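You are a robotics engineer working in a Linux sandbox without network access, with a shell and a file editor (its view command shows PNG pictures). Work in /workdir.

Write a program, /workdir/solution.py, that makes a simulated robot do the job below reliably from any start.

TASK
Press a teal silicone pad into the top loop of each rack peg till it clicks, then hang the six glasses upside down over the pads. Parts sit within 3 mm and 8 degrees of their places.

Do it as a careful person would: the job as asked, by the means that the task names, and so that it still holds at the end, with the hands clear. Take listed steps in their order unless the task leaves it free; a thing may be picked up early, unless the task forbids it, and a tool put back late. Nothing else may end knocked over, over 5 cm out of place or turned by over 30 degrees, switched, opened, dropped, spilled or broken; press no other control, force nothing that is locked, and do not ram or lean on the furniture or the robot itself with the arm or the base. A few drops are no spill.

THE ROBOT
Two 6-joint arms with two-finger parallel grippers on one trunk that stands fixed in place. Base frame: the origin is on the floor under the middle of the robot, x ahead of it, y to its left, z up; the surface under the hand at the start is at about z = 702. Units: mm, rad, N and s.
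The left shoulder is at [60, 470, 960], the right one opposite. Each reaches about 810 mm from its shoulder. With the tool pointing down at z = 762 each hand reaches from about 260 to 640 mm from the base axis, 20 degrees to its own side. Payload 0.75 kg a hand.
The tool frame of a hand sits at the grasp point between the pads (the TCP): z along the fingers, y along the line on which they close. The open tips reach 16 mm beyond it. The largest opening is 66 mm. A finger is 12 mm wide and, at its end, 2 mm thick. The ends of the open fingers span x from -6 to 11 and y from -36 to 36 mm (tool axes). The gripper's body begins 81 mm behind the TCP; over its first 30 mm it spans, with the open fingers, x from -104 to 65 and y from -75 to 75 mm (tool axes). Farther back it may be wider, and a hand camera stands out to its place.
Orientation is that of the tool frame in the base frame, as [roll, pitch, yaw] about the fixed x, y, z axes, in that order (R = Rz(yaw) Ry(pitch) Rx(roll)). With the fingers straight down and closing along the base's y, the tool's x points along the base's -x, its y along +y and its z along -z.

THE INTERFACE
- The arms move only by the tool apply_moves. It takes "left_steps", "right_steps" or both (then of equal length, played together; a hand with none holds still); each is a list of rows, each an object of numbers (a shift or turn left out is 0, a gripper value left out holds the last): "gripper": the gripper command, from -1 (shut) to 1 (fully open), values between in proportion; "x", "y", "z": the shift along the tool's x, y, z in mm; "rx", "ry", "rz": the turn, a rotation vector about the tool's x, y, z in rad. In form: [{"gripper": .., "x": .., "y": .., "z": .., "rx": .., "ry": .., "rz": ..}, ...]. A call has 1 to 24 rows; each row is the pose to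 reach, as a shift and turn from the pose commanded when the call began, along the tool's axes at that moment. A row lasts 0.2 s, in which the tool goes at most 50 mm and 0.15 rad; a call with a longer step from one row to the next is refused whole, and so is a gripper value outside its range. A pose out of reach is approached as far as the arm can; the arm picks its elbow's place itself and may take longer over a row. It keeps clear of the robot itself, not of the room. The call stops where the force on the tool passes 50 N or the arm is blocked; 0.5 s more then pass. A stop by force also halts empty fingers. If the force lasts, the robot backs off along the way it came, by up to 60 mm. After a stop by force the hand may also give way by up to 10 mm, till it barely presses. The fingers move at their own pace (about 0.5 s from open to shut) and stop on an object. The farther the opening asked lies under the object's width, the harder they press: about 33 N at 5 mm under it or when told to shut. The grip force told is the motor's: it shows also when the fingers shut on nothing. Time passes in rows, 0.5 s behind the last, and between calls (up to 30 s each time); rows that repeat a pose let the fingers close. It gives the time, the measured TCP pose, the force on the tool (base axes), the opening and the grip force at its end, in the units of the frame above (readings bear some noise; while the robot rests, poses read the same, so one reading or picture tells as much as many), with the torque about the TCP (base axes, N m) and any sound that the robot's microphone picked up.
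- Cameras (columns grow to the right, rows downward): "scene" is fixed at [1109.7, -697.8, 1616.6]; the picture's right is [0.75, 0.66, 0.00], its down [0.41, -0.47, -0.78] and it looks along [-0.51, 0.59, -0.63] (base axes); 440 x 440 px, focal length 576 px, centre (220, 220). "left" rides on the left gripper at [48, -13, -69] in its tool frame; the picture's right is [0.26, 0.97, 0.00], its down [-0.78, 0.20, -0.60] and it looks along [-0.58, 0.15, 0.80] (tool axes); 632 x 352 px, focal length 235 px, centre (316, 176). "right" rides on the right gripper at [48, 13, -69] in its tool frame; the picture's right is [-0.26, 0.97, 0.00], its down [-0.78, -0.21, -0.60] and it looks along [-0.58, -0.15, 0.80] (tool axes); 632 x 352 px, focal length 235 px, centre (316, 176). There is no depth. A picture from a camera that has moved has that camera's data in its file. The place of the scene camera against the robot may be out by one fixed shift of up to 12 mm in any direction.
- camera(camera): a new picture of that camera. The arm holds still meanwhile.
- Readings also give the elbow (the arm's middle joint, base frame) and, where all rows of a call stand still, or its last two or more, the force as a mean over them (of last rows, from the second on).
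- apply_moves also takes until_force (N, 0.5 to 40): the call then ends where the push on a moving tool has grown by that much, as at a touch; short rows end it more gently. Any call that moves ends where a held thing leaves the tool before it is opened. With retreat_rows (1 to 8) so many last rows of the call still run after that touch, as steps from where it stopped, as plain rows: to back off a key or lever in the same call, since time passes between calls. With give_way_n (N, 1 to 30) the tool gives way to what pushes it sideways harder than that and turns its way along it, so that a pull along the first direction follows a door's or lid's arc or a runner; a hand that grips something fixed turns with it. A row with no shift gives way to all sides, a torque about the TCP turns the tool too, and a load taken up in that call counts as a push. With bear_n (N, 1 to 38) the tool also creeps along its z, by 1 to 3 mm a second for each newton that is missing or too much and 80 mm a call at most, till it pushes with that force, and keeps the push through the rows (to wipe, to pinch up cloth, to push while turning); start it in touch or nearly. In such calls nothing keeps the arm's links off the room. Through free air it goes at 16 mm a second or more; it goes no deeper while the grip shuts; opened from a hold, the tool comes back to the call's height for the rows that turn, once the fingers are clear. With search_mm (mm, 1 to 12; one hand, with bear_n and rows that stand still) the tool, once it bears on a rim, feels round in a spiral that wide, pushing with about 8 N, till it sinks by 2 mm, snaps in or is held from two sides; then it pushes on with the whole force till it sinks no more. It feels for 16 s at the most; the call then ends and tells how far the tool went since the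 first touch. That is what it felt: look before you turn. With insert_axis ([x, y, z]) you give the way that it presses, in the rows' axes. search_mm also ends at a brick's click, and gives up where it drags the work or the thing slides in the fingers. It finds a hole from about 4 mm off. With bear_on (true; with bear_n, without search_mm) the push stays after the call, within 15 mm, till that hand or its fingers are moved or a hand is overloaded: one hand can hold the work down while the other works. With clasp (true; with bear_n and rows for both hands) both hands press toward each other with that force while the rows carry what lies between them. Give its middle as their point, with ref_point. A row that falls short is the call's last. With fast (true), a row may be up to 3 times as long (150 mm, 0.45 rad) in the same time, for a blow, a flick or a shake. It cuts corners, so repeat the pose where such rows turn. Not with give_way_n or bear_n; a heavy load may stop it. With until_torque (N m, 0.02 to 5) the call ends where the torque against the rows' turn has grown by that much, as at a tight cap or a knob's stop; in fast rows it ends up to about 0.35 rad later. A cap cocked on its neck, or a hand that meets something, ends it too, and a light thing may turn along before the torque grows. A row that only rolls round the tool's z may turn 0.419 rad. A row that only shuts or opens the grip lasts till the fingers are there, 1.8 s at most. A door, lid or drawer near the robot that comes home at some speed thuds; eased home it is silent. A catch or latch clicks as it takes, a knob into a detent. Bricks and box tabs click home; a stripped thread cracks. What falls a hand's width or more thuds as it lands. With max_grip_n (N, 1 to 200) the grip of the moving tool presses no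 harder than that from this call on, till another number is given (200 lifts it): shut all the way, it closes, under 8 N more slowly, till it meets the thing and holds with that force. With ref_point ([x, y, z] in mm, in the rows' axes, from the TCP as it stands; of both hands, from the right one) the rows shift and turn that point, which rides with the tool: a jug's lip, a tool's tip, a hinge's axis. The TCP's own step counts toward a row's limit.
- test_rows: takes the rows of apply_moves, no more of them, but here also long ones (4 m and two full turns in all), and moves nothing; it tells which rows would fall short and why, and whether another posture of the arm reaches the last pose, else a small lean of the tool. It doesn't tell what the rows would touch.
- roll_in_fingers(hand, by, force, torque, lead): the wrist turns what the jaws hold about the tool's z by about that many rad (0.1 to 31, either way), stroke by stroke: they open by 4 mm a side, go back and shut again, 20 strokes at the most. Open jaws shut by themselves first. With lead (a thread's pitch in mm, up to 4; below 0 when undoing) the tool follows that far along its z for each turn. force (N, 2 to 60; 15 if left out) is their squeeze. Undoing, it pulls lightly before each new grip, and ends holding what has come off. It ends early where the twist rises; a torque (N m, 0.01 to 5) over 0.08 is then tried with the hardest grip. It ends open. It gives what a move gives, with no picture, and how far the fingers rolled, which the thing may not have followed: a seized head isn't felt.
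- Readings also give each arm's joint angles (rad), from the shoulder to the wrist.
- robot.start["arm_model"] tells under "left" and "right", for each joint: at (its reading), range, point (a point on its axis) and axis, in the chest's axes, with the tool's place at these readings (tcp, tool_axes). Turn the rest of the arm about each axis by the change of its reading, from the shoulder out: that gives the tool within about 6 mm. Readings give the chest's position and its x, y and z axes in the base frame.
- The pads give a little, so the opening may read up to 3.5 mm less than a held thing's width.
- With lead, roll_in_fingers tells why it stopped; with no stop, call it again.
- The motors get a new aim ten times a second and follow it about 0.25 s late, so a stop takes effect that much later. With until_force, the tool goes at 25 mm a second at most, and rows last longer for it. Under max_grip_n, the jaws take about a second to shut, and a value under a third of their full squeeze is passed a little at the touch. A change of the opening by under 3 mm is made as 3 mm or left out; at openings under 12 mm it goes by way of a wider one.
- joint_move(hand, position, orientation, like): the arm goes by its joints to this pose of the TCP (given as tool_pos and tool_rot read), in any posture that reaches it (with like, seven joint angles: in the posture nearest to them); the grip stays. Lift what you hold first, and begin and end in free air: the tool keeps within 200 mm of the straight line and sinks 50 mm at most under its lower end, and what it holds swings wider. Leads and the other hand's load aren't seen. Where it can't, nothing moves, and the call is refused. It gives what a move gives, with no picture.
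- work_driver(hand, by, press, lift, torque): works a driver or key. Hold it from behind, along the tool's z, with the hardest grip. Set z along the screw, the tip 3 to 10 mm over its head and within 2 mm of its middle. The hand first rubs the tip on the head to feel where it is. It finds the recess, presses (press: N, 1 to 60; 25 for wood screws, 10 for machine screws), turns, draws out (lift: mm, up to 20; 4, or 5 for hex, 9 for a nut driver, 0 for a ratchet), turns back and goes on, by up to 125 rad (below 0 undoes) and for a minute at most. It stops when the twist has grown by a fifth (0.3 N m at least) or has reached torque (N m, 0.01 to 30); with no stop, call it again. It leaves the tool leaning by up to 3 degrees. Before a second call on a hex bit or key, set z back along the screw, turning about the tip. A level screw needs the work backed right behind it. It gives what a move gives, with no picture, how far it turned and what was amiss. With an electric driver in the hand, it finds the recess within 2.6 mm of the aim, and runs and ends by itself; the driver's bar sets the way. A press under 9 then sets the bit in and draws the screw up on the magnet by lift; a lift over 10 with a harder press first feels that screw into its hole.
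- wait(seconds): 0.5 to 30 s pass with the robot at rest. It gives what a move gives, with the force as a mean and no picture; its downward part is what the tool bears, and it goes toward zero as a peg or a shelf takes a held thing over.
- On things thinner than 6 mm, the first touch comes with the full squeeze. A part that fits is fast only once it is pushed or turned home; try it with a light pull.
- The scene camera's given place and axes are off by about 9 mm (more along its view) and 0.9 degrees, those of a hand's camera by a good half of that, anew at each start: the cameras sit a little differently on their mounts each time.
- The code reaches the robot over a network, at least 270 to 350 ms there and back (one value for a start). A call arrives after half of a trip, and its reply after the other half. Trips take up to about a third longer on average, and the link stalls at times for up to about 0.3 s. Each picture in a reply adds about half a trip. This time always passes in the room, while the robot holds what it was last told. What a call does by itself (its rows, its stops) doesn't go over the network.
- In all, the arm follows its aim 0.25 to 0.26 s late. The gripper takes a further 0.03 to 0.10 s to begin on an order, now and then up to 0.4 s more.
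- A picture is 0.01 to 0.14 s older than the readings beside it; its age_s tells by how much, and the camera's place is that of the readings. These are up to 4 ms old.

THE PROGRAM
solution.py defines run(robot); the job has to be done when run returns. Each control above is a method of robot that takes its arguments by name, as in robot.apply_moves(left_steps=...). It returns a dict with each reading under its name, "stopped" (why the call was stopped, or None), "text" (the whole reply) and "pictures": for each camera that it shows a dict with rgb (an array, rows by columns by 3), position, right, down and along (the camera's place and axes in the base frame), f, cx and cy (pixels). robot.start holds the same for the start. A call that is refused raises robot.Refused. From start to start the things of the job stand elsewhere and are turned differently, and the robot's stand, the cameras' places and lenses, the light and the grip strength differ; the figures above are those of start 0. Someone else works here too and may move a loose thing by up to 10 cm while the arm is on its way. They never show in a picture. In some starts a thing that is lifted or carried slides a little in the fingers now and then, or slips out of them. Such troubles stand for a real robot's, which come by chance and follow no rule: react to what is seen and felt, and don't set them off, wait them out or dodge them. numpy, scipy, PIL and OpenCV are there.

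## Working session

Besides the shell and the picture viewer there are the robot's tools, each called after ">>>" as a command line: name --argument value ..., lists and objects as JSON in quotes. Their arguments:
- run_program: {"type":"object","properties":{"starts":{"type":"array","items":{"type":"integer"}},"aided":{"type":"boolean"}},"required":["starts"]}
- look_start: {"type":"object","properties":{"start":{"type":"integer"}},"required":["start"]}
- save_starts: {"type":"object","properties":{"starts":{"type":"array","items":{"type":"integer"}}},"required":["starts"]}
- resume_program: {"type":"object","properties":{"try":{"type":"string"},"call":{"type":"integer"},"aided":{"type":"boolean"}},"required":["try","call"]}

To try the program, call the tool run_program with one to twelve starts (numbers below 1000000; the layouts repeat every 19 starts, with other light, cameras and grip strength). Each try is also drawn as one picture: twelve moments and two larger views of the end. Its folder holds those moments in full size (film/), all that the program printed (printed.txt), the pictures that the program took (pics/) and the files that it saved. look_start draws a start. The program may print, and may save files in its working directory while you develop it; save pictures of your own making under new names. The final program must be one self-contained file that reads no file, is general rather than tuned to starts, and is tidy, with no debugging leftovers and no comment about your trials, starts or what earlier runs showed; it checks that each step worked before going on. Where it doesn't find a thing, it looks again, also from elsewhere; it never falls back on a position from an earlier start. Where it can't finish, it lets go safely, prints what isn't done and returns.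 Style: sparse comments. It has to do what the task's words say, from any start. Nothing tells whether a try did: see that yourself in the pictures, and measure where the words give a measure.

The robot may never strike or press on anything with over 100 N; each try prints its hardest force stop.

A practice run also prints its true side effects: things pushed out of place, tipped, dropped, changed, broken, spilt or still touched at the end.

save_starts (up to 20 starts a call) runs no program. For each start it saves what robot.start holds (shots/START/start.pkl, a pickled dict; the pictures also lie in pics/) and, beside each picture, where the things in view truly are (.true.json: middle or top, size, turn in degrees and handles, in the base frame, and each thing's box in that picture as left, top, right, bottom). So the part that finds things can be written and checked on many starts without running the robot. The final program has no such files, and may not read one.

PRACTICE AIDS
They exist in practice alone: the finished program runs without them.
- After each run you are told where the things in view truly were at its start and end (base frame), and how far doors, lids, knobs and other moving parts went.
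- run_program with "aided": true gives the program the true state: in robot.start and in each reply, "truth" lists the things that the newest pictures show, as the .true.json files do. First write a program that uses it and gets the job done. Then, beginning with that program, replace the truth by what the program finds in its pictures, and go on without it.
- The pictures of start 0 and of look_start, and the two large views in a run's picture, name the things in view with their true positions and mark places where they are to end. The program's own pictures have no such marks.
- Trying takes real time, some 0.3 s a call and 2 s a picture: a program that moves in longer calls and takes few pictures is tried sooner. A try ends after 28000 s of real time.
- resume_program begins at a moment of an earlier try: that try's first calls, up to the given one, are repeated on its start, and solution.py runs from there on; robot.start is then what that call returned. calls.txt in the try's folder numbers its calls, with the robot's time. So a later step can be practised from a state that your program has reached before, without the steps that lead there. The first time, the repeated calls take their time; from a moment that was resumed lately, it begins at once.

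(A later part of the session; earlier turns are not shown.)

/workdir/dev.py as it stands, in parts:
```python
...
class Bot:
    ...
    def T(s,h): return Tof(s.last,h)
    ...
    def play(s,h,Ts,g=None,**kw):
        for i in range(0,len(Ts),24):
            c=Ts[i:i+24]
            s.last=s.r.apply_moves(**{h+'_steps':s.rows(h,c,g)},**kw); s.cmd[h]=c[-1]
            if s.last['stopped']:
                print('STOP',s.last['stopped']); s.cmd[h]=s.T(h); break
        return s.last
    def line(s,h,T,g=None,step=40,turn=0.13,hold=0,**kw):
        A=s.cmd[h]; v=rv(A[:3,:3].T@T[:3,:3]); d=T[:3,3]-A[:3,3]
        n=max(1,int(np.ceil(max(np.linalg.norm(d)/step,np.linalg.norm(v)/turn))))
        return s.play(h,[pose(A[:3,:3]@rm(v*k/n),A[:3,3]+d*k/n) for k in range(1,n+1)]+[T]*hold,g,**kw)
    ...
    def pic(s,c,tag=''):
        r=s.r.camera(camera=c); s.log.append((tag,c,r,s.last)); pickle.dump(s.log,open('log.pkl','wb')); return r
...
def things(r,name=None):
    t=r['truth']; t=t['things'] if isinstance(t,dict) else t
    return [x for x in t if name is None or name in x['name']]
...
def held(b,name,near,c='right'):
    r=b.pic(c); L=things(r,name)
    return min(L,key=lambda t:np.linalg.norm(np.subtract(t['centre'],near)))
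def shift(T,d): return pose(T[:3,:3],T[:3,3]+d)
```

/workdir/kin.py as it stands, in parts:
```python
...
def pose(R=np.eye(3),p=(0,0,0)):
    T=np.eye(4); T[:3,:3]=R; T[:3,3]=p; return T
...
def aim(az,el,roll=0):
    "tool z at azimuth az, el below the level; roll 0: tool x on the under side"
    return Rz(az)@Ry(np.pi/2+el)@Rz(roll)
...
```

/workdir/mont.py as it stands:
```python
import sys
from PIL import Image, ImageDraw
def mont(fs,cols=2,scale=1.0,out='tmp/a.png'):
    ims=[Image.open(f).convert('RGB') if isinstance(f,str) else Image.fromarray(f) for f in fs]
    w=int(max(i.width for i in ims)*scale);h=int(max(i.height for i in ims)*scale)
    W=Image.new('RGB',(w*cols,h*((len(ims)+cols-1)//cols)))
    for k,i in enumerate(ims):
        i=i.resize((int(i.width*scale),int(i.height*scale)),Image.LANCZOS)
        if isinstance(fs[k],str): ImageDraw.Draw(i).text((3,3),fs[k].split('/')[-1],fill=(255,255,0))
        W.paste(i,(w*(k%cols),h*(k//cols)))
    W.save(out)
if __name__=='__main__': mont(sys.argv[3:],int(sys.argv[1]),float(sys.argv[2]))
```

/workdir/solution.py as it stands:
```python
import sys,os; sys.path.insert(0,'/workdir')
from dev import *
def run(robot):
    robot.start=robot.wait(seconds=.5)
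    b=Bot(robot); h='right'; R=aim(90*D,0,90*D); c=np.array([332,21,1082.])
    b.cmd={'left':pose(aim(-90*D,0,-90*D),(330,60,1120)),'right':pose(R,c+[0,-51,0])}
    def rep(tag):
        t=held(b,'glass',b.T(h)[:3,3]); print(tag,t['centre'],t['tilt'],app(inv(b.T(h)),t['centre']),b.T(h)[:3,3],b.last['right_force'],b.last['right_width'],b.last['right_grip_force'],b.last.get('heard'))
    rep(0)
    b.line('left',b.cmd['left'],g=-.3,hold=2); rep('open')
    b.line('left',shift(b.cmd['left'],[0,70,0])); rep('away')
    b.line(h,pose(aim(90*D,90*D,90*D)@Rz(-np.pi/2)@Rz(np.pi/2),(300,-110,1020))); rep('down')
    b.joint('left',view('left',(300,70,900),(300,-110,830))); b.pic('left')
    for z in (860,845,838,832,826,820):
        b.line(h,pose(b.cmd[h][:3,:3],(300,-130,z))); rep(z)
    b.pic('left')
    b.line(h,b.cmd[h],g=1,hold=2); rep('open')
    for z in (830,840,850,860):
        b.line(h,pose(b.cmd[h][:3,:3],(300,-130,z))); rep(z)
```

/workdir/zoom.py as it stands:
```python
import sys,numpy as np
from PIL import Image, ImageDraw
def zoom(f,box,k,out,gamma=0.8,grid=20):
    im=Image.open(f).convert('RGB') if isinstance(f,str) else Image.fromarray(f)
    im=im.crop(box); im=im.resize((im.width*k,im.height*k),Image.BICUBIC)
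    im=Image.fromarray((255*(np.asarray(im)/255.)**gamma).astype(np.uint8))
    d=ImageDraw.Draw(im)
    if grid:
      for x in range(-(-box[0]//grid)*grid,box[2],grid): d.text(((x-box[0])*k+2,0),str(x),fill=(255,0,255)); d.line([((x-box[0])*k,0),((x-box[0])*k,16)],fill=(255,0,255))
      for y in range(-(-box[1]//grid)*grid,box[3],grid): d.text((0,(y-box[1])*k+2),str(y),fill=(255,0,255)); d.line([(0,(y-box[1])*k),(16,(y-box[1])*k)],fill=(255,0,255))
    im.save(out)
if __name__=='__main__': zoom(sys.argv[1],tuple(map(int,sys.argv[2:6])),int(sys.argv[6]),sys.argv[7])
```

>>> resume_program --try "012_start1" --call 41 --aided true

```text
start 1: the program ran to its end; ended at 72 s after 33 calls; force stops 0; side effects: none; picture: runs/013_start1/film.png
truly, at the start (base frame, mm): embossed glass middle [371.0, 392.0, 764.0], turned 136.0 degrees; embossed glass middle [561.0, 312.0, 764.0], turned 93.0 degrees; embossed glass middle [418.0, 177.0, 764.0], turned 144.0 degrees; embossed glass middle [552.0, 142.0, 764.0], turned 24.0 degrees; embossed glass middle [695.0, 306.0, 764.0], turned 107.0 degrees; embossed glass middle [699.0, 152.0, 764.0], turned 84.0 degrees; silicone pad middle [366.0, -76.0, 720.0], turned -110.0 degrees; silicone pad middle [368.0, -395.0, 720.0], turned 88.0 degrees; silicone pad middle [212.0, -242.0, 720.0], turned -22.0 degrees; silicone pad middle [454.0, -246.0, 720.0], turned 103.0 degrees; silicone pad middle [386.0, -332.0, 720.0], turned -69.0 degrees; silicone pad middle [396.0, -205.0, 720.0], turned -6.0 degrees; glass rack middle [546.0, -65.0, 826.0], turned -91.0 degrees; drip tray middle [546.0, -65.0, 720.0], turned -91.0 degrees; folded paper middle [516.0, -364.0, 717.0], its own corners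 [[521.0, -301.0, 725.0], [505.0, -426.0, 712.0], [512.0, -427.0, 712.0], [526.0, -301.0, 725.0]], 100% lying open; folded paper middle [618.0, -305.0, 719.0], its own corners [[554.0, -357.0, 720.0], [652.0, -313.0, 712.0], [620.0, -271.0, 712.0], [551.0, -353.0, 720.0]], 100% lying open
truly, at the end (base frame, mm): embossed glass middle [464.0, -135.0, 779.0], turned -129.0 degrees; embossed glass middle [561.0, 312.0, 764.0], turned 93.0 degrees; embossed glass middle [418.0, 177.0, 764.0], turned 144.0 degrees; embossed glass middle [552.0, 142.0, 764.0], turned 24.0 degrees; embossed glass middle [695.0, 306.0, 764.0], turned 107.0 degrees; embossed glass middle [699.0, 152.0, 764.0], turned 84.0 degrees; silicone pad middle [358.0, -84.0, 720.0], turned -67.0 degrees; silicone pad middle [368.0, -395.0, 720.0], turned 88.0 degrees; silicone pad middle [212.0, -242.0, 720.0], turned -22.0 degrees; silicone pad middle [454.0, -246.0, 720.0], turned 103.0 degrees; silicone pad middle [386.0, -332.0, 720.0], turned -69.0 degrees; silicone pad middle [396.0, -205.0, 720.0], turned -6.0 degrees; glass rack middle [548.0, -68.0, 826.0], turned -90.0 degrees; drip tray middle [548.0, -67.0, 721.0], turned -91.0 degrees; folded paper middle [516.0, -364.0, 717.0], its own corners [[521.0, -301.0, 725.0], [505.0, -426.0, 712.0], [512.0, -427.0, 712.0], [526.0, -301.0, 725.0]], 100% lying open; folded paper middle [618.0, -305.0, 719.0], its own corners [[554.0, -357.0, 720.0], [652.0, -313.0, 712.0], [620.0, -271.0, 712.0], [551.0, -353.0, 720.0]], 100% lying open
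0 [338.0, 26.0, 1081.0] 90 [ 3.755  3.49  65.307] [ 340.4  -39.4 1078.1] [-5.1, -13.0, 0.0] 65.3 29.5 None
open [327.0, 32.0, 1080.0] 91 [ 3.577  3.979 64.669] [ 330.8  -32.7 1076.8] [-6.1, -5.9, -0.6] 65.3 30.1 None
away [327.0, 32.0, 1080.0] 91 [ 3.577  3.979 64.669] [ 330.8  -32.7 1076.8] [-4.6, -5.7, 0.2] 65.3 30.1 None
STOP stopped in row 8 (right hand): the held thing left the tool; the commanded pose is now the measured one
down [464.0, -135.0, 779.0] 1 [-149.703 -218.672  159.875] [ 315.3  -76.7 1044.1] [2.1, 2.4, 2.7] 0.0 24.7 thud, thud
860 [464.0, -135.0, 779.0] 1 [-161.881  -70.923   57.666] [ 301.2 -122.6  867.9] [0.1, 0.0, 2.9] 0.0 25.3 None
845 [464.0, -135.0, 779.0] 1 [-162.716  -59.1     47.436] [ 300.7 -124.   852.7] [1.4, 1.4, 3.4] 0.0 25.0 None
838 [464.0, -135.0, 779.0] 1 [-162.891  -54.047   41.999] [ 300.6 -123.9  845.3] [0.3, 1.4, 2.8] 0.0 24.8 None
832 [464.0, -135.0, 779.0] 1 [-163.035  -49.813   37.2  ] [ 300.5 -123.8  838.9] [0.9, 1.9, 3.5] 0.0 24.9 None
826 [464.0, -135.0, 779.0] 1 [-162.655  -45.77    33.169] [ 300.9 -124.4  833.2] [1.1, 1.6, 4.6] 0.0 25.5 None
820 [464.0, -135.0, 779.0] 1 [-162.818  -41.29    28.288] [ 300.9 -124.1  826.9] [0.5, 2.2, 3.4] 0.0 25.0 None
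open [464.0, -135.0, 779.0] 1 [-162.453  -39.679   28.624] [ 301.2 -125.   825.7] [-1.5, 1.2, 2.2] 65.5 0.0 None
830 [464.0, -135.0, 779.0] 1 [-165.328  -38.363   29.821] [ 298.8 -127.2  827.4] [1.8, 3.2, -4.4] 65.5 0.1 None
840 [464.0, -135.0, 779.0] 1 [-165.942  -43.931   37.086] [ 298.3 -127.5  836.7] [1.9, 2.3, -4.3] 65.5 0.1 None
850 [464.0, -135.0, 779.0] 1 [-166.695  -49.582   45.051] [ 297.6 -128.4  846.4] [2.6, 2.6, -4.2] 65.5 0.1 None
860 [464.0, -135.0, 779.0] 1 [-167.902  -54.97    52.925] [ 296.6 -129.4  856.2] [1.1, 2.0, -4.4] 65.5 0.1 None
```

```bash
cd /workdir && python3 - <<'EOF'
s=open('solution.py').read()
s=s.replace("""    b.line(h,pose(aim(90*D,90*D,90*D)@Rz(-np.pi/2)@Rz(np.pi/2),(300,-110,1020))); rep('down')
""","""    for e in range(15,91,15):
        b.line(h,pose(aim(90*D,e*D,90*D),(300,-110,1060)),turn=.06,step=15); rep(e)
""")
open('solution.py','w').write(s)
EOF
```

```text
(no output)
```

>>> resume_program --try "012_start1" --call 41 --aided true

```text
start 1: the program crashed; ended at 80 s after 35 calls; force stops 0; side effects: none; picture: runs/014_start1/film.png
truly, at the start (base frame, mm): embossed glass middle [371.0, 392.0, 764.0], turned 136.0 degrees; embossed glass middle [561.0, 312.0, 764.0], turned 93.0 degrees; embossed glass middle [418.0, 177.0, 764.0], turned 144.0 degrees; embossed glass middle [552.0, 142.0, 764.0], turned 24.0 degrees; embossed glass middle [695.0, 306.0, 764.0], turned 107.0 degrees; embossed glass middle [699.0, 152.0, 764.0], turned 84.0 degrees; silicone pad middle [366.0, -76.0, 720.0], turned -110.0 degrees; silicone pad middle [368.0, -395.0, 720.0], turned 88.0 degrees; silicone pad middle [212.0, -242.0, 720.0], turned -22.0 degrees; silicone pad middle [454.0, -246.0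, 720.0], turned 103.0 degrees; silicone pad middle [386.0, -332.0, 720.0], turned -69.0 degrees; silicone pad middle [396.0, -205.0, 720.0], turned -6.0 degrees; glass rack middle [546.0, -65.0, 826.0], turned -91.0 degrees; drip tray middle [546.0, -65.0, 720.0], turned -91.0 degrees; folded paper middle [516.0, -364.0, 717.0], its own corners [[521.0, -301.0, 725.0], [505.0, -426.0, 712.0], [512.0, -427.0, 712.0], [526.0, -301.0, 725.0]], 100% lying open; folded paper middle [618.0, -305.0, 719.0], its own corners [[554.0, -357.0, 720.0], [652.0, -313.0, 712.0], [620.0, -271.0, 712.0], [551.0, -353.0, 720.0]], 100% lying open
truly, at the end (base frame, mm): 
504] [ 340.5  -39.6 1078. ] [-4.8, -12.5, -0.9] 65.3 30.4 None
open [327.0, 32.0, 1080.0] 91 [ 3.477  3.979 64.669] [ 330.7  -32.7 1076.8] [-4.4, -5.0, 0.3] 65.3 29.9 None
away [327.0, 32.0, 1080.0] 91 [ 3.577  3.979 64.669] [ 330.8  -32.7 1076.8] [-5.0, -5.3, 0.0] 65.3 30.6 None
15 [294.0, -46.0, 1039.0] 106 [ 4.854  1.78  64.865] [ 299.3 -109.  1054.4] [5.8, 5.4, 0.5] 65.0 29.0 None
30 [294.0, -58.0, 1012.0] 123 [ 5.33  -2.118 65.969] [ 300.1 -113.5 1047.6] [1.2, -0.3, -1.3] 64.7 28.2 None
45 [296.0, -72.0, 1005.0] 139 [ 3.315 -5.984 65.505] [ 299.4 -113.9 1055.7] [-4.5, -5.5, 0.1] 64.5 27.7 None
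60 [295.0, -90.0, 995.0] 154 [ 3.961 -8.836 65.869] [ 299.5 -115.1 1056.5] [-5.2, -6.9, -0.2] 64.3 27.1 None
75 [295.0, -106.0, 990.0] 166 [ 5.598 -8.419 66.019] [ 300.7 -114.5 1056. ] [-4.2, -7.3, -0.1] 63.4 30.3 None
90 [296.0, -121.0, 991.0] 172 [ 4.687 -8.135 66.797] [ 300.7 -112.9 1057.8] [-4.9, -8.1, -0.7] 63.0 28.4 None
STOP stopped in row 2 (right hand): the held thing left the tool; the commanded pose is now the measured one
860 [292.0, -164.0, 764.0] 180 [  8.521 -50.493 237.279] [ 300.5 -113.6 1001.3] [-0.1, -0.2, 0.1] 0.0 22.6 thud
845 [292.0, -164.0, 764.0] 180 [  8.484 -38.608  85.239] [ 299.9 -126.3  849.7] [-0.5, 0.6, 3.3] 0.0 23.0 None
838 [292.0, -164.0, 764.0] 180 [  9.392 -39.089  78.033] [ 300.7 -125.9  842.6] [-0.8, 0.8, 3.1] 0.0 22.6 None
832 [292.0, -164.0, 764.0] 180 [  8.945 -38.924  72.838] [ 300.3 -126.   837.4] [-0.2, 1.2, 2.3] 0.0 22.7 None
826 [292.0, -164.0, 764.0] 180 [  8.995 -38.533  68.004] [ 300.4 -126.4  832.6] [-1.1, 0.5, 6.0] 0.0 23.2 None
820 [293.0, -163.0, 765.0] 179 [  9.284 -40.428  66.58 ] [ 301.4 -124.1  832.6] [-1.9, 1.0, 14.5] 0.0 22.7 None
Traceback (most recent call last):
  File "solution.py", line 18, in run
    b.line(h,b.cmd[h],g=1,hold=2); rep('open')
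                                   ~~~^^^^^^^^
  File "solution.py", line 8, in rep
    t=held(b,'glass',b.T(h)[:3,3]); print(tag,t['centre'],t['tilt'],app(inv(b.T(h)),t['centre']),b.T(h)[:3,3],b.last['right_force'],b.last['right_width'],b.last['right_grip_force'],b.last.get('heard'))
  File "/workdir/dev.py", line 63, in held
    return min(L,key=lambda t:np.linalg.norm(np.subtract(t['centre'],near)))
ValueError: min() iterable argument is empty
```

```bash
cd /workdir && tail -18 runs/014_start1/calls.txt | tr '\n' ';'; cat > solution.py <<'EOF'
import sys,os; sys.path.insert(0,'/workdir')
from dev import *
def run(robot):
    robot.start=robot.wait(seconds=.5)
    b=Bot(robot); h='right'; R=aim(90*D,90*D,90*D); c=np.array([292,-164,764.])
    b.cmd[h]=pose(b.T(h)[:3,:3],(300,-130,845))
    def rep(tag):
        t=held(b,'glass',b.T(h)[:3,3]); print(tag,t['centre'],t['tilt'],b.T(h)[:3,3],b.last['right_force'][2],b.last['right_width'],b.last['right_grip_force'])
    b.line(h,pose(R,(292,-160,860)),g=1,hold=2)
    p=np.array([296,-168,0])
    for z in (840,834,830,828,826,824,822,820,817,814,810,806):
        b.line(h,pose(R,p+[0,0,z])); w0=b.last['right_width']; z0=b.T(h)[2,3]; f=b.last['right_force'][2]
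        b.line(h,b.cmd[h],g=.7,hold=5,max_grip_n=6); w1=b.last['right_width']
        b.line(h,b.cmd[h],g=.7,hold=3,max_grip_n=200); rep((z,float(z0),f,w0,w1))
        b.line(h,b.cmd[h],g=1,hold=2)
    for z in (820,830,840,850):
        b.line(h,pose(R,p+[0,0,z])); rep(z)
EOF
```

```text
59 61.6 s camera;60 64.6 s apply_moves;61 65.0 s camera;62 66.9 s apply_moves;63 67.2 s camera;64 69.0 s apply_moves;65 69.3 s camera;66 70.4 s apply_moves;67 70.8 s camera;68 71.9 s apply_moves;69 72.3 s camera;70 73.5 s apply_moves;71 74.0 s camera;72 75.2 s apply_moves;73 75.5 s camera;74 76.0 s camera;75 79.3 s apply_moves;76 79.6 s camera;
```

>>> resume_program --try "014_start1" --call 65 --aided true

```text
start 1: the program crashed; ended at 170 s after 68 calls; force stops 0; side effects: none; picture: runs/015_start1/film.png
truly, at the start (base frame, mm): embossed glass middle [371.0, 392.0, 764.0], turned 136.0 degrees; embossed glass middle [561.0, 312.0, 764.0], turned 93.0 degrees; embossed glass middle [418.0, 177.0, 764.0], turned 144.0 degrees; embossed glass middle [552.0, 142.0, 764.0], turned 24.0 degrees; embossed glass middle [695.0, 306.0, 764.0], turned 107.0 degrees; embossed glass middle [699.0, 152.0, 764.0], turned 84.0 degrees; silicone pad middle [366.0, -76.0, 720.0], turned -110.0 degrees; silicone pad middle [368.0, -395.0, 720.0], turned 88.0 degrees; silicone pad middle [212.0, -242.0, 720.0], turned -22.0 degrees; silicone pad middle [454.0, -246.0, 720.0], turned 103.0 degrees; silicone pad middle [386.0, -332.0, 720.0], turned -69.0 degrees; silicone pad middle [396.0, -205.0, 720.0], turned -6.0 degrees; glass rack middle [546.0, -65.0, 826.0], turned -91.0 degrees; drip tray middle [546.0, -65.0, 720.0], turned -91.0 degrees; folded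 paper middle [516.0, -364.0, 717.0], its own corners [[521.0, -301.0, 725.0], [505.0, -426.0, 712.0], [512.0, -427.0, 712.0], [526.0, -301.0, 725.0]], 100% lying open; folded paper middle [618.0, -305.0, 719.0], its own corners [[554.0, -357.0, 720.0], [652.0, -313.0, 712.0], [620.0, -271.0, 712.0], [551.0, -353.0, 720.0]], 100% lying open
truly, at the end (base frame, mm): 
(840, 846.1, 2.9, 65.7, 55.7) [292.0, -164.0, 764.0] 180 [ 297.1 -165.   844.8] 2.2 55.7 0.2
(834, 839.5, 3.1, 65.7, 55.7) [292.0, -164.0, 764.0] 180 [ 297.4 -165.   838.7] 2.2 55.7 0.1
(830, 834.7, 2.0, 65.7, 55.7) [292.0, -164.0, 764.0] 180 [ 296.8 -165.8  834.7] 2.6 55.7 0.1
(828, 833.8, 6.2, 65.6, 57.3) [292.0, -165.0, 764.0] 180 [ 296.1 -165.6  833.6] 5.1 57.3 0.8
(826, 834.1, 10.6, 65.7, 56.7) [292.0, -165.0, 764.0] 180 [ 296.3 -165.1  833.4] 7.4 56.7 0.1
(824, 834.1, 12.4, 65.4, 56.9) [293.0, -164.0, 765.0] 179 [ 298.  -164.   833.7] 8.7 56.9 0.1
(822, 834.0, 13.8, 65.5, 55.8) [293.0, -164.0, 765.0] 179 [ 297.2 -163.7  833.1] 11.5 55.8 0.0
(820, 833.8, 15.8, 65.4, 55.9) [293.0, -163.0, 765.0] 178 [ 298.1 -162.2  833.4] 17.2 55.9 0.1
(817, 833.7, 19.6, 65.6, 56.6) [294.0, -162.0, 766.0] 177 [ 298.8 -161.   833.3] 18.8 56.6 0.1
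(814, 833.7, 22.1, 65.5, 55.3) [294.0, -161.0, 766.0] 177 [ 298.3 -158.4  833.1] 22.8 55.3 0.1
(810, 833.4, 26.3, 65.3, 55.5) [295.0, -160.0, 767.0] 176 [ 299.9 -156.4  833.1] 26.1 55.4 0.1
(806, 832.2, 26.5, 66.0, 60.4) [296.0, -153.0, 771.0] 169 [ 302.2 -147.8  832.4] 24.9 60.2 12.5
820 [295.0, -159.0, 764.0] 180 [ 297.5 -158.2  830.4] 7.0 66.0 0.6
830 [293.0, -166.0, 764.0] 180 [ 294.1 -166.7  830.8] -1.0 66.0 0.1
Traceback (most recent call last):
  File "solution.py", line 17, in run
    b.line(h,pose(R,p+[0,0,z])); rep(z)
                                 ~~~^^^
  File "solution.py", line 8, in rep
    t=held(b,'glass',b.T(h)[:3,3]); print(tag,t['centre'],t['tilt'],b.T(h)[:3,3],b.last['right_force'][2],b.last['right_width'],b.last['right_grip_force'])
  File "/workdir/dev.py", line 63, in held
    return min(L,key=lambda t:np.linalg.norm(np.subtract(t['centre'],near)))
ValueError: min() iterable argument is empty
```

```bash
cd /workdir && tail -8 runs/015_start1/calls.txt | tr '\n' ';'; ls runs/015_start1/pics/*right.png | tail -15 | tr '\n' ' '; python3 mont.py 2 1 $(ls runs/015*/pics/*right.png | tail -13 | sed -n '1p;10p;11p;12p')
```

```text
126 162.3 s camera;127 164.9 s apply_moves;128 166.0 s apply_moves;129 166.3 s camera;130 167.5 s apply_moves;131 167.8 s camera;132 169.0 s apply_moves;133 169.3 s camera;runs/015_start1/pics/088_right.png runs/015_start1/pics/094_right.png runs/015_start1/pics/100_right.png runs/015_start1/pics/106_right.png runs/015_start1/pics/112_right.png runs/015_start1/pics/118_right.png runs/015_start1/pics/124_right.png runs/015_start1/pics/130_right.png runs/015_start1/pics/136_right.png runs/015_start1/pics/142_right.png runs/015_start1/pics/148_right.png runs/015_start1/pics/154_right.png runs/015_start1/pics/157_right.png runs/015_start1/pics/159_right.png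 runs/015_start1/pics/162_right.png 
```

View /workdir/tmp/a.png

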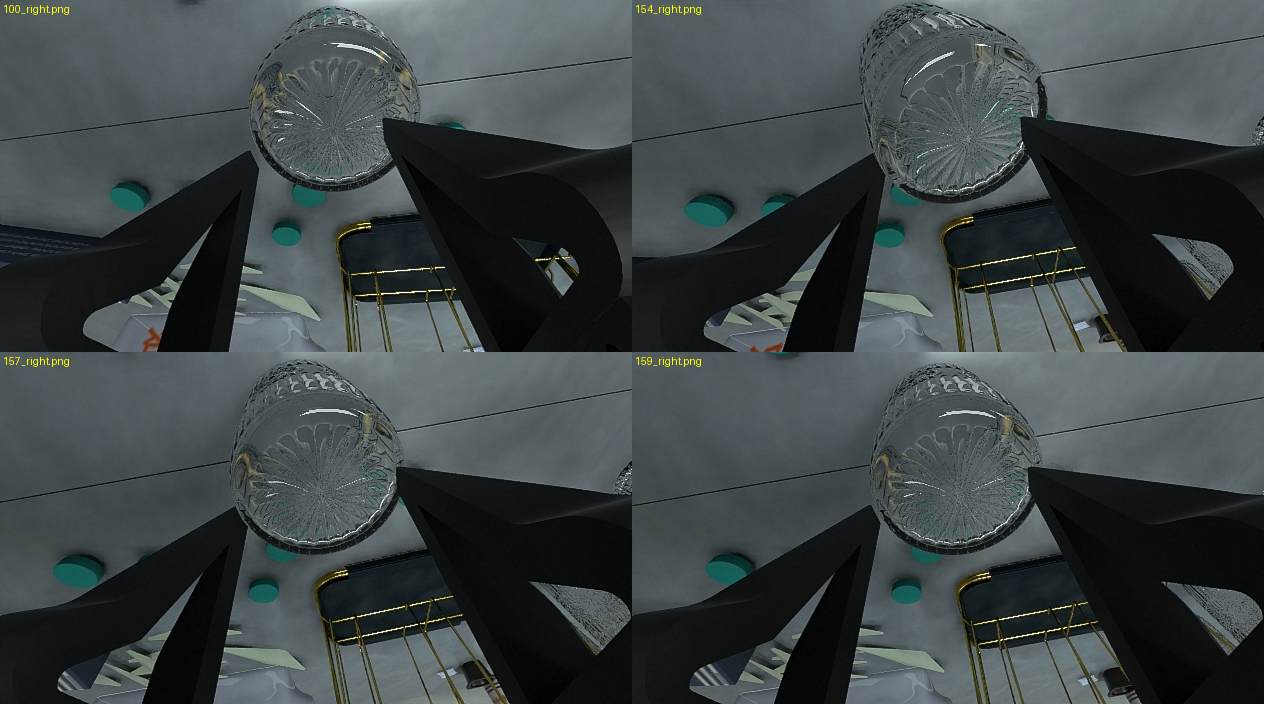

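```bash
cd /workdir && python3 - <<'EOF'
s=open('dev.py').read()
s=s.replace("""    r=b.pic(c); L=things(r,name)
""","""    r=b.pic(c); L=things(r,name)
    if not any(np.linalg.norm(np.subtract(t['centre'],near))<110 for t in L): L+=things(b.pic('scene'),name)
    L+=[dict(centre=[0,0,0],tilt=None)]
""")
open('dev.py','w').write(s)
EOF
cat > solution.py <<'EOF'
import sys,os; sys.path.insert(0,'/workdir')
from dev import *
def run(robot):
    robot.start=robot.wait(seconds=.5)
    b=Bot(robot); h='right'; R=aim(90*D,90*D,90*D)
    p=np.array([296,-168,0]); b.cmd[h]=pose(R,p+[0,0,830])
    def rep(tag):
        t=held(b,'glass',b.T(h)[:3,3]); print(tag,t['centre'],t['tilt'],b.T(h)[:3,3],b.last['right_force'][2],b.last['right_width'],b.last['right_grip_force'])
    def at(z): return pose(R,p+[0,0,z]+min(0,z-828)*np.array([.12,.15,0]))
    for z in (824,818,812,806,800,790):
        b.line(h,at(z)); rep(z)
    for z in (820,835,845,860,860):
        b.line(h,at(z)); rep(z)
    for z in (825,805): b.line(h,at(z),step=8); rep(z)
    b.line(h,b.cmd[h],g=-1,hold=2); rep('shut')
    for k in range(6): b.line(h,at(850),hold=20); rep('lift')
EOF
```

```text
(no output)
```

>>> resume_program --try "015_start1" --call 133 --aided true

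```text
start 1: the program ran to its end; ended at 237 s after 54 calls; force stops 0; side effects: none; picture: runs/016_start1/film.png
truly, at the start (base frame, mm): embossed glass middle [371.0, 392.0, 764.0], turned 136.0 degrees; embossed glass middle [561.0, 312.0, 764.0], turned 93.0 degrees; embossed glass middle [418.0, 177.0, 764.0], turned 144.0 degrees; embossed glass middle [552.0, 142.0, 764.0], turned 24.0 degrees; embossed glass middle [695.0, 306.0, 764.0], turned 107.0 degrees; embossed glass middle [699.0, 152.0, 764.0], turned 84.0 degrees; silicone pad middle [366.0, -76.0, 720.0], turned -110.0 degrees; silicone pad middle [368.0, -395.0, 720.0], turned 88.0 degrees; silicone pad middle [212.0, -242.0, 720.0], turned -22.0 degrees; silicone pad middle [454.0, -246.0, 720.0], turned 103.0 degrees; silicone pad middle [386.0, -332.0, 720.0], turned -69.0 degrees; silicone pad middle [396.0, -205.0, 720.0], turned -6.0 degrees; glass rack middle [546.0, -65.0, 826.0], turned -91.0 degrees; drip tray middle [546.0, -65.0, 720.0], turned -91.0 degrees; folded paper middle [516.0, -364.0, 717.0], its own corners [[521.0, -301.0, 725.0], [505.0, -426.0, 712.0], [512.0, -427.0, 712.0], [526.0, -301.0, 725.0]], 100% lying open; folded paper middle [618.0, -305.0, 719.0], its own corners [[554.0, -357.0, 720.0], [652.0, -313.0, 712.0], [620.0, -271.0, 712.0], [551.0, -353.0, 720.0]], 100% lying open
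truly, at the end (base frame, mm): 
824 [0, 0, 0] None [ 294.1 -169.   838.6] 2.0 66.0 0.2
818 [0, 0, 0] None [ 294.3 -169.   834.1] 2.6 66.0 0.1
812 [293.0, -165.0, 764.0] 180 [ 294.4 -168.6  830.6] 7.8 65.9 0.1
806 [294.0, -163.0, 766.0] 177 [ 296.1 -165.6  830.7] 16.9 66.0 0.1
800 [295.0, -161.0, 768.0] 175 [ 298.7 -161.2  830.8] 22.7 66.0 0.1
790 [296.0, -156.0, 770.0] 170 [ 299.4 -153.7  830. ] 31.5 66.0 0.2
820 [293.0, -166.0, 764.0] 180 [ 293.2 -170.3  830.9] -1.8 66.0 0.1
835 [0, 0, 0] None [ 289.4 -175.4  839.9] -4.3 66.0 0.1
845 [0, 0, 0] None [ 289.3 -175.7  849.2] -5.6 66.0 0.1
860 [0, 0, 0] None [ 288.2 -176.8  864.9] -4.2 66.0 0.0
860 [0, 0, 0] None [ 288.1 -177.   865. ] -4.6 66.0 0.1
825 [0, 0, 0] None [ 295.5 -168.4  841.1] 3.5 66.0 0.0
805 [294.0, -163.0, 766.0] 176 [ 296.9 -164.4  830.6] 17.5 66.0 0.2
shut [295.0, -161.0, 766.0] 176 [ 298.9 -165.6  832. ] 22.9 51.6 31.7
lift [0, 0, 0] None [ 289.5 -177.1  854.2] -5.3 0.0 23.1
lift [0, 0, 0] None [ 289.5 -177.1  854.2] -4.0 0.0 23.6
lift [0, 0, 0] None [ 289.5 -177.1  854.3] -5.2 0.0 22.9
lift [0, 0, 0] None [ 289.5 -177.1  854.3] -4.2 0.0 23.9
lift [0, 0, 0] None [ 289.5 -177.1  854.3] -4.4 0.0 23.4
lift [0, 0, 0] None [ 289.5 -177.1  854.3] -4.8 0.0 24.3
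```

```bash
cd /workdir && cat > solution.py <<'EOF'
import sys,os; sys.path.insert(0,'/workdir')
from dev import *
def run(robot):
    robot.start=robot.wait(seconds=.5)
    b=Bot(robot); h='right'; R=aim(90*D,90*D,90*D)
    b.cmd[h]=pose(b.T(h)[:3,:3],(300,-130,845))
    f=open('probe.txt','w')
    for dy in (0,-20,-28,-31,-33,-34,-35,-36,-37,-38,-39,-40,-42,20,28,31,33,34,35,36,37,38,39,40,42):
        p=np.array([292,-165+dy,0])
        b.line(h,pose(R,p+[0,0,862]),g=-1); b.line(h,pose(R,p+[0,0,834]))
        r=b.line(h,pose(R,p+[0,0,805]),step=1.25,until_force=3)
        t=held(b,'glass',b.T(h)[:3,3],'left')
        print(dy,t['centre'],t['tilt'],b.T(h)[:3,3],b.last['right_force'],r['stopped'],file=f)
        b.line(h,shift(b.cmd[h],[0,0,30]))
EOF
sed -i "s/print('STOP',s.last\['stopped'\]); //" dev.py
```

```text
(no output)
```

>>> resume_program --try "014_start1" --call 65 --aided true

```text
start 1: the program ran to its end; ended at 252 s after 127 calls; force stops 0; side effects: none; picture: runs/017_start1/film.png
truly, at the start (base frame, mm): embossed glass middle [371.0, 392.0, 764.0], turned 136.0 degrees; embossed glass middle [561.0, 312.0, 764.0], turned 93.0 degrees; embossed glass middle [418.0, 177.0, 764.0], turned 144.0 degrees; embossed glass middle [552.0, 142.0, 764.0], turned 24.0 degrees; embossed glass middle [695.0, 306.0, 764.0], turned 107.0 degrees; embossed glass middle [699.0, 152.0, 764.0], turned 84.0 degrees; silicone pad middle [366.0, -76.0, 720.0], turned -110.0 degrees; silicone pad middle [368.0, -395.0, 720.0], turned 88.0 degrees; silicone pad middle [212.0, -242.0, 720.0], turned -22.0 degrees; silicone pad middle [454.0, -246.0, 720.0], turned 103.0 degrees; silicone pad middle [386.0, -332.0, 720.0],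 turned -69.0 degrees; silicone pad middle [396.0, -205.0, 720.0], turned -6.0 degrees; glass rack middle [546.0, -65.0, 826.0], turned -91.0 degrees; drip tray middle [546.0, -65.0, 720.0], turned -91.0 degrees; folded paper middle [516.0, -364.0, 717.0], its own corners [[521.0, -301.0, 725.0], [505.0, -426.0, 712.0], [512.0, -427.0, 712.0], [526.0, -301.0, 725.0]], 100% lying open; folded paper middle [618.0, -305.0, 719.0], its own corners [[554.0, -357.0, 720.0], [652.0, -313.0, 712.0], [620.0, -271.0, 712.0], [551.0, -353.0, 720.0]], 100% lying open
truly, at the end (base frame, mm): embossed glass middle [288.0, -169.0, 764.0], turned -130.0 degrees; embossed glass middle [561.0, 312.0, 764.0], turned 93.0 degrees; embossed glass middle [418.0, 177.0, 764.0], turned 144.0 degrees; embossed glass middle [552.0, 142.0, 764.0], turned 24.0 degrees; embossed glass middle [695.0, 306.0, 764.0], turned 107.0 degrees; embossed glass middle [699.0, 152.0, 764.0], turned 84.0 degrees; silicone pad middle [366.0, -76.0, 720.0], turned -110.0 degrees; silicone pad middle [368.0, -395.0, 720.0], turned 88.0 degrees; silicone pad middle [212.0, -242.0, 720.0], turned -22.0 degrees; silicone pad middle [454.0, -246.0, 720.0], turned 103.0 degrees; silicone pad middle [386.0, -332.0, 720.0], turned -69.0 degrees; silicone pad middle [396.0, -205.0, 720.0], turned -6.0 degrees; glass rack middle [546.0, -65.0, 826.0], turned -91.0 degrees; drip tray middle [546.0, -65.0, 720.0], turned -91.0 degrees; folded paper middle [516.0, -364.0, 717.0], its own corners [[521.0, -301.0, 725.0], [505.0, -426.0, 712.0], [512.0, -427.0, 712.0], [526.0, -301.0, 725.0]], 100% lying open; folded paper middle [618.0, -305.0, 719.0], its own corners [[554.0, -357.0, 720.0], [652.0, -313.0, 712.0],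 [620.0, -271.0, 712.0], [551.0, -353.0, 720.0]], 100% lying open
```

```bash
cd /workdir && cat runs/017_start1/probe.txt | cut -c1-100; head -1 runs/017_start1/probe.txt
```

```text
0 [292.0, -164.0, 764.0] 180 [ 293.5 -161.8  832.5] [0.6, 1.8, 1.9] stopped in row 9 (right hand): t
-20 [292.0, -164.0, 764.0] 180 [ 290.7 -181.7  832.6] [0.3, 0.0, 2.0] stopped in row 7 (right hand):
-28 [0, 0, 0] None [ 291.9 -189.1  832.6] [-0.6, 1.7, 3.0] stopped in row 7 (right hand): the force 
-31 [292.0, -164.0, 764.0] 180 [ 293.3 -192.8  828.7] [0.8, 0.8, 0.8] stopped in row 10 (right hand)
-33 [292.0, -164.0, 764.0] 180 [ 292.6 -194.6  825.6] [-0.2, 1.5, 0.1] stopped in row 13 (right hand
-34 [292.0, -164.0, 764.0] 180 [ 292.8 -196.   821.5] [-0.4, 1.1, 0.5] stopped in row 16 (right hand
-35 [292.0, -164.0, 764.0] 180 [ 293.1 -197.6  819.1] [1.8, 2.4, -0.1] stopped in row 18 (right hand
-36 [292.0, -164.0, 764.0] 180 [ 291.4 -200.2  813. ] [0.4, -0.9, -0.8] stopped in row 24 (right han
-37 [292.0, -164.0, 764.0] 180 [ 292.7 -198.7  816.8] [0.4, 0.3, -0.8] stopped in row 20 (right hand
-38 [292.0, -164.0, 764.0] 180 [ 292.1 -200.2  814.2] [-1.9, -2.0, -0.5] stopped in row 22 (right ha
-39 [292.0, -164.0, 764.0] 180 [ 292.8 -200.1  813.2] [3.0, 3.8, 0.1] stopped in row 23 (right hand)
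-40 [292.0, -164.0, 764.0] 180 [ 291.6 -205.6  809. ] [-0.1, 1.1, 3.0] None
-42 [292.0, -164.0, 764.0] 180 [ 292.3 -206.9  808.5] [-0.3, 2.0, 2.6] None
20 [292.0, -164.0, 764.0] 180 [ 293.9 -147.4  832.6] [-0.2, -0.3, 1.1] stopped in row 6 (right hand)
28 [292.0, -164.0, 764.0] 180 [ 294.7 -136.2  832.7] [1.9, 2.3, -0.5] stopped in row 8 (right hand):
31 [292.0, -164.0, 764.0] 180 [ 292.8 -133.4  832.7] [-0.9, 0.1, 1.4] stopped in row 7 (right hand):
33 [292.0, -164.0, 764.0] 180 [ 294.9 -129.9  832.8] [-0.6, -0.8, 0.3] stopped in row 8 (right hand)
34 [292.0, -164.0, 764.0] 180 [ 294.7 -130.3  832.9] [-1.8, -2.7, 1.6] stopped in row 8 (right hand)
35 [292.0, -164.0, 764.0] 180 [ 295.5 -128.4  832.6] [-2.4, -2.3, -0.6] stopped in row 8 (right hand
36 [292.0, -164.0, 764.0] 180 [ 295.6 -127.6  832.4] [-0.6, 0.3, -0.1] stopped in row 8 (right hand)
37 [292.0, -164.0, 764.0] 180 [ 295.2 -126.3  832.5] [-1.6, -2.3, -0.2] stopped in row 8 (right hand
38 [292.0, -164.0, 764.0] 180 [ 294.7 -123.5  829.2] [-2.0, -1.9, -0.3] stopped in row 12 (right han
39 [291.0, -165.0, 764.0] 180 [ 294.2 -123.   826.9] [-1.0, -2.2, -0.1] stopped in row 13 (right han
40 [290.0, -166.0, 764.0] 180 [ 294.9 -121.9  819.5] [-1.0, -3.2, 0.2] stopped in row 19 (right hand
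42 [289.0, -168.0, 764.0] 180 [ 295.6 -120.3  812.3] [-1.5, -1.7, 0.4] stopped in row 24 (right hand
0 [292.0, -164.0, 764.0] 180 [ 293.5 -161.8  832.5] [0.6, 1.8, 1.9] stopped in row 9 (right hand): the force on the tool changed by as much as was asked; the commanded pose now lies on the row's line, as far along as the tool got
```

```bash
cd /workdir && cat > solution.py <<'EOF'
import sys,os; sys.path.insert(0,'/workdir')
from dev import *
def run(robot):
    robot.start=robot.wait(seconds=.5)
    b=Bot(robot); h='right'; R=aim(90*D,90*D,90*D)
    b.cmd[h]=pose(b.T(h)[:3,:3],(300,-130,845))
    f=open('probe.txt','w')
    def rep(tag):
        t=held(b,'glass',b.T(h)[:3,3]); print(tag,t['centre'],t['tilt'],b.T(h)[:3,3],b.last['right_force'][2],b.last['right_width'],b.last['right_grip_force'],file=f)
    p=np.array([292,-163,0]); b.line(h,pose(R,p+[0,0,862]),g=1,hold=2)
    def at(z): return pose(R,p+[0,0,z]+min(0,z-822)*np.array([.2,.25,0]))
    for z in (830,826,825,824,823,822,821,820,818,816,813,810,806):
        b.line(h,at(z),step=8); w0=b.last['right_width']; z0=b.T(h)[2,3]; F=b.last['right_force'][2]
        b.line(h,b.cmd[h],g=.7,hold=5,max_grip_n=3); w1=b.last['right_width']
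        rep((z,float(z0),F,w0,w1))
        if z<822: b.line(h,b.cmd[h],g=.7,hold=3,max_grip_n=200); rep('full')
        b.line(h,b.cmd[h],g=1,hold=2,max_grip_n=200)
    b.pic('left')
    b.line(h,b.cmd[h],g=-1,hold=2); rep('shut')
    for k in range(6): b.line(h,at(850),hold=20,step=10); rep('lift')
EOF
```

```text
(no output)
```

>>> resume_program --try "014_start1" --call 65 --aided true

```text
start 1: the program ran to its end; ended at 225 s after 90 calls; force stops 0; side effects: none; picture: runs/018_start1/film.png
truly, at the start (base frame, mm): embossed glass middle [371.0, 392.0, 764.0], turned 136.0 degrees; embossed glass middle [561.0, 312.0, 764.0], turned 93.0 degrees; embossed glass middle [418.0, 177.0, 764.0], turned 144.0 degrees; embossed glass middle [552.0, 142.0, 764.0], turned 24.0 degrees; embossed glass middle [695.0, 306.0, 764.0], turned 107.0 degrees; embossed glass middle [699.0, 152.0, 764.0], turned 84.0 degrees; silicone pad middle [366.0, -76.0, 720.0], turned -110.0 degrees; silicone pad middle [368.0, -395.0, 720.0], turned 88.0 degrees; silicone pad middle [212.0, -242.0, 720.0], turned -22.0 degrees; silicone pad middle [454.0, -246.0, 720.0], turned 103.0 degrees; silicone pad middle [386.0, -332.0, 720.0], turned -69.0 degrees; silicone pad middle [396.0, -205.0, 720.0], turned -6.0 degrees; glass rack middle [546.0, -65.0, 826.0], turned -91.0 degrees; drip tray middle [546.0, -65.0, 720.0], turned -91.0 degrees; folded paper middle [516.0, -364.0, 717.0], its own corners [[521.0, -301.0, 725.0], [505.0, -426.0, 712.0], [512.0, -427.0, 712.0], [526.0, -301.0, 725.0]], 100% lying open; folded paper middle [618.0, -305.0, 719.0], its own corners [[554.0, -357.0, 720.0], [652.0, -313.0, 712.0], [620.0, -271.0, 712.0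], [551.0, -353.0, 720.0]], 100% lying open
truly, at the end (base frame, mm):
```

```bash
cd /workdir && cat runs/018_start1/probe.txt | cut -c1-120
```

```text
(830, 836.8, 3.0, 65.7, 55.7) [292.0, -164.0, 764.0] 180 [ 293.4 -159.4  835.8] 1.9 55.7 0.1
(826, 832.5, 2.2, 65.7, 57.3) [292.0, -169.0, 764.0] 180 [ 293.4 -159.1  831.6] 2.4 57.3 0.4
(825, 831.2, 4.0, 66.0, 60.9) [292.0, -168.0, 764.0] 180 [ 293.7 -160.   831.1] 6.2 60.9 2.1
(824, 831.4, 9.7, 65.7, 60.7) [292.0, -168.0, 764.0] 180 [ 294.1 -159.6  831.1] 9.0 60.7 1.7
(823, 831.5, 10.6, 65.5, 60.5) [292.0, -167.0, 764.0] 180 [ 293.8 -159.3  831.4] 7.6 60.5 3.3
(822, 831.6, 9.6, 65.8, 56.0) [292.0, -168.0, 764.0] 180 [ 293.9 -157.8  831.8] 8.2 56.0 5.1
(821, 832.1, 12.9, 65.7, 56.7) [292.0, -168.0, 764.0] 180 [ 293.9 -157.6  831.8] 14.0 56.7 0.4
full [292.0, -168.0, 764.0] 180 [ 293.9 -157.6  831.8] 13.8 56.7 0.2
(820, 832.2, 13.0, 65.4, 57.0) [292.0, -168.0, 764.0] 180 [ 294.  -157.2  831.7] 15.4 57.0 1.4
full [292.0, -168.0, 764.0] 180 [ 293.9 -157.2  831.7] 15.9 57.0 1.0
(818, 832.2, 15.2, 65.4, 56.0) [292.0, -167.0, 764.0] 180 [ 294.  -157.7  831.8] 15.7 56.0 1.5
full [292.0, -167.0, 764.0] 180 [ 294.  -157.7  831.8] 16.2 56.0 0.5
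(816, 832.1, 19.1, 65.6, 57.0) [292.0, -168.0, 764.0] 180 [ 293.8 -157.4  831.6] 19.1 57.0 0.4
full [292.0, -168.0, 764.0] 180 [ 293.8 -157.4  831.6] 20.2 57.0 1.0
(813, 832.3, 22.4, 65.7, 55.9) [293.0, -168.0, 764.0] 180 [ 294.2 -157.6  831.6] 28.0 55.9 2.8
full [293.0, -168.0, 764.0] 180 [ 294.2 -157.7  831.6] 27.1 55.9 3.1
(810, 832.6, 28.1, 65.6, 60.6) [293.0, -168.0, 764.0] 180 [ 294.1 -155.6  832.1] 31.5 60.6 1.1
full [293.0, -168.0, 764.0] 180 [ 293.9 -157.1  832. ] 29.8 57.3 2.2
(806, 832.5, 33.6, 65.7, 63.4) [293.0, -168.0, 764.0] 180 [ 294.1 -154.4  832.3] 37.1 63.4 2.6
full [293.0, -167.0, 764.0] 180 [ 294.2 -157.   832.1] 36.6 57.2 2.2
shut [293.0, -167.0, 764.0] 180 [ 293.4 -157.2  833.1] 0.4 0.0 24.2
lift [0, 0, 0] None [ 288.5 -164.4  843.7] -4.3 0.0 24.7
lift [0, 0, 0] None [ 288.5 -164.4  843.8] -4.1 0.0 24.1
lift [0, 0, 0] None [ 288.6 -164.4  843.8] -4.2 0.0 24.4
lift [0, 0, 0] None [ 288.6 -164.4  843.8] -5.2 0.0 24.6
lift [0, 0, 0] None [ 288.6 -164.3  843.8] -5.2 0.0 24.9
lift [0, 0, 0] None [ 288.6 -164.3  843.8] -4.7 0.0 24.5
```

```bash
cd /workdir && ls runs/008_start1/pics | grep png | head -12; python3 - <<'EOF'
from zoom import zoom
from mont import mont
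import glob
fs=sorted(glob.glob('runs/008_start1/pics/0[012]*right.png'))
zoom(fs[1],(100,80,560,352),2,'tmp/z0.png',0.5,40)
zoom(fs[4],(100,80,560,352),2,'tmp/z1.png',0.5,40)
zoom(fs[3],(260,110,375,178),8,'tmp/z2.png',0.5,10)
zoom(fs[1],(370,90,485,158),8,'tmp/z3.png',0.5,10)
mont([f'tmp/z{i}.png' for i in range(4)],2,.85)
EOF
```

```text
000_left.png
000_right.png
000_scene.png
003_left.png
006_left.png
008_left.png
010_left.png
015_right.png
018_right.png
020_right.png
022_right.png
026_left.png
```

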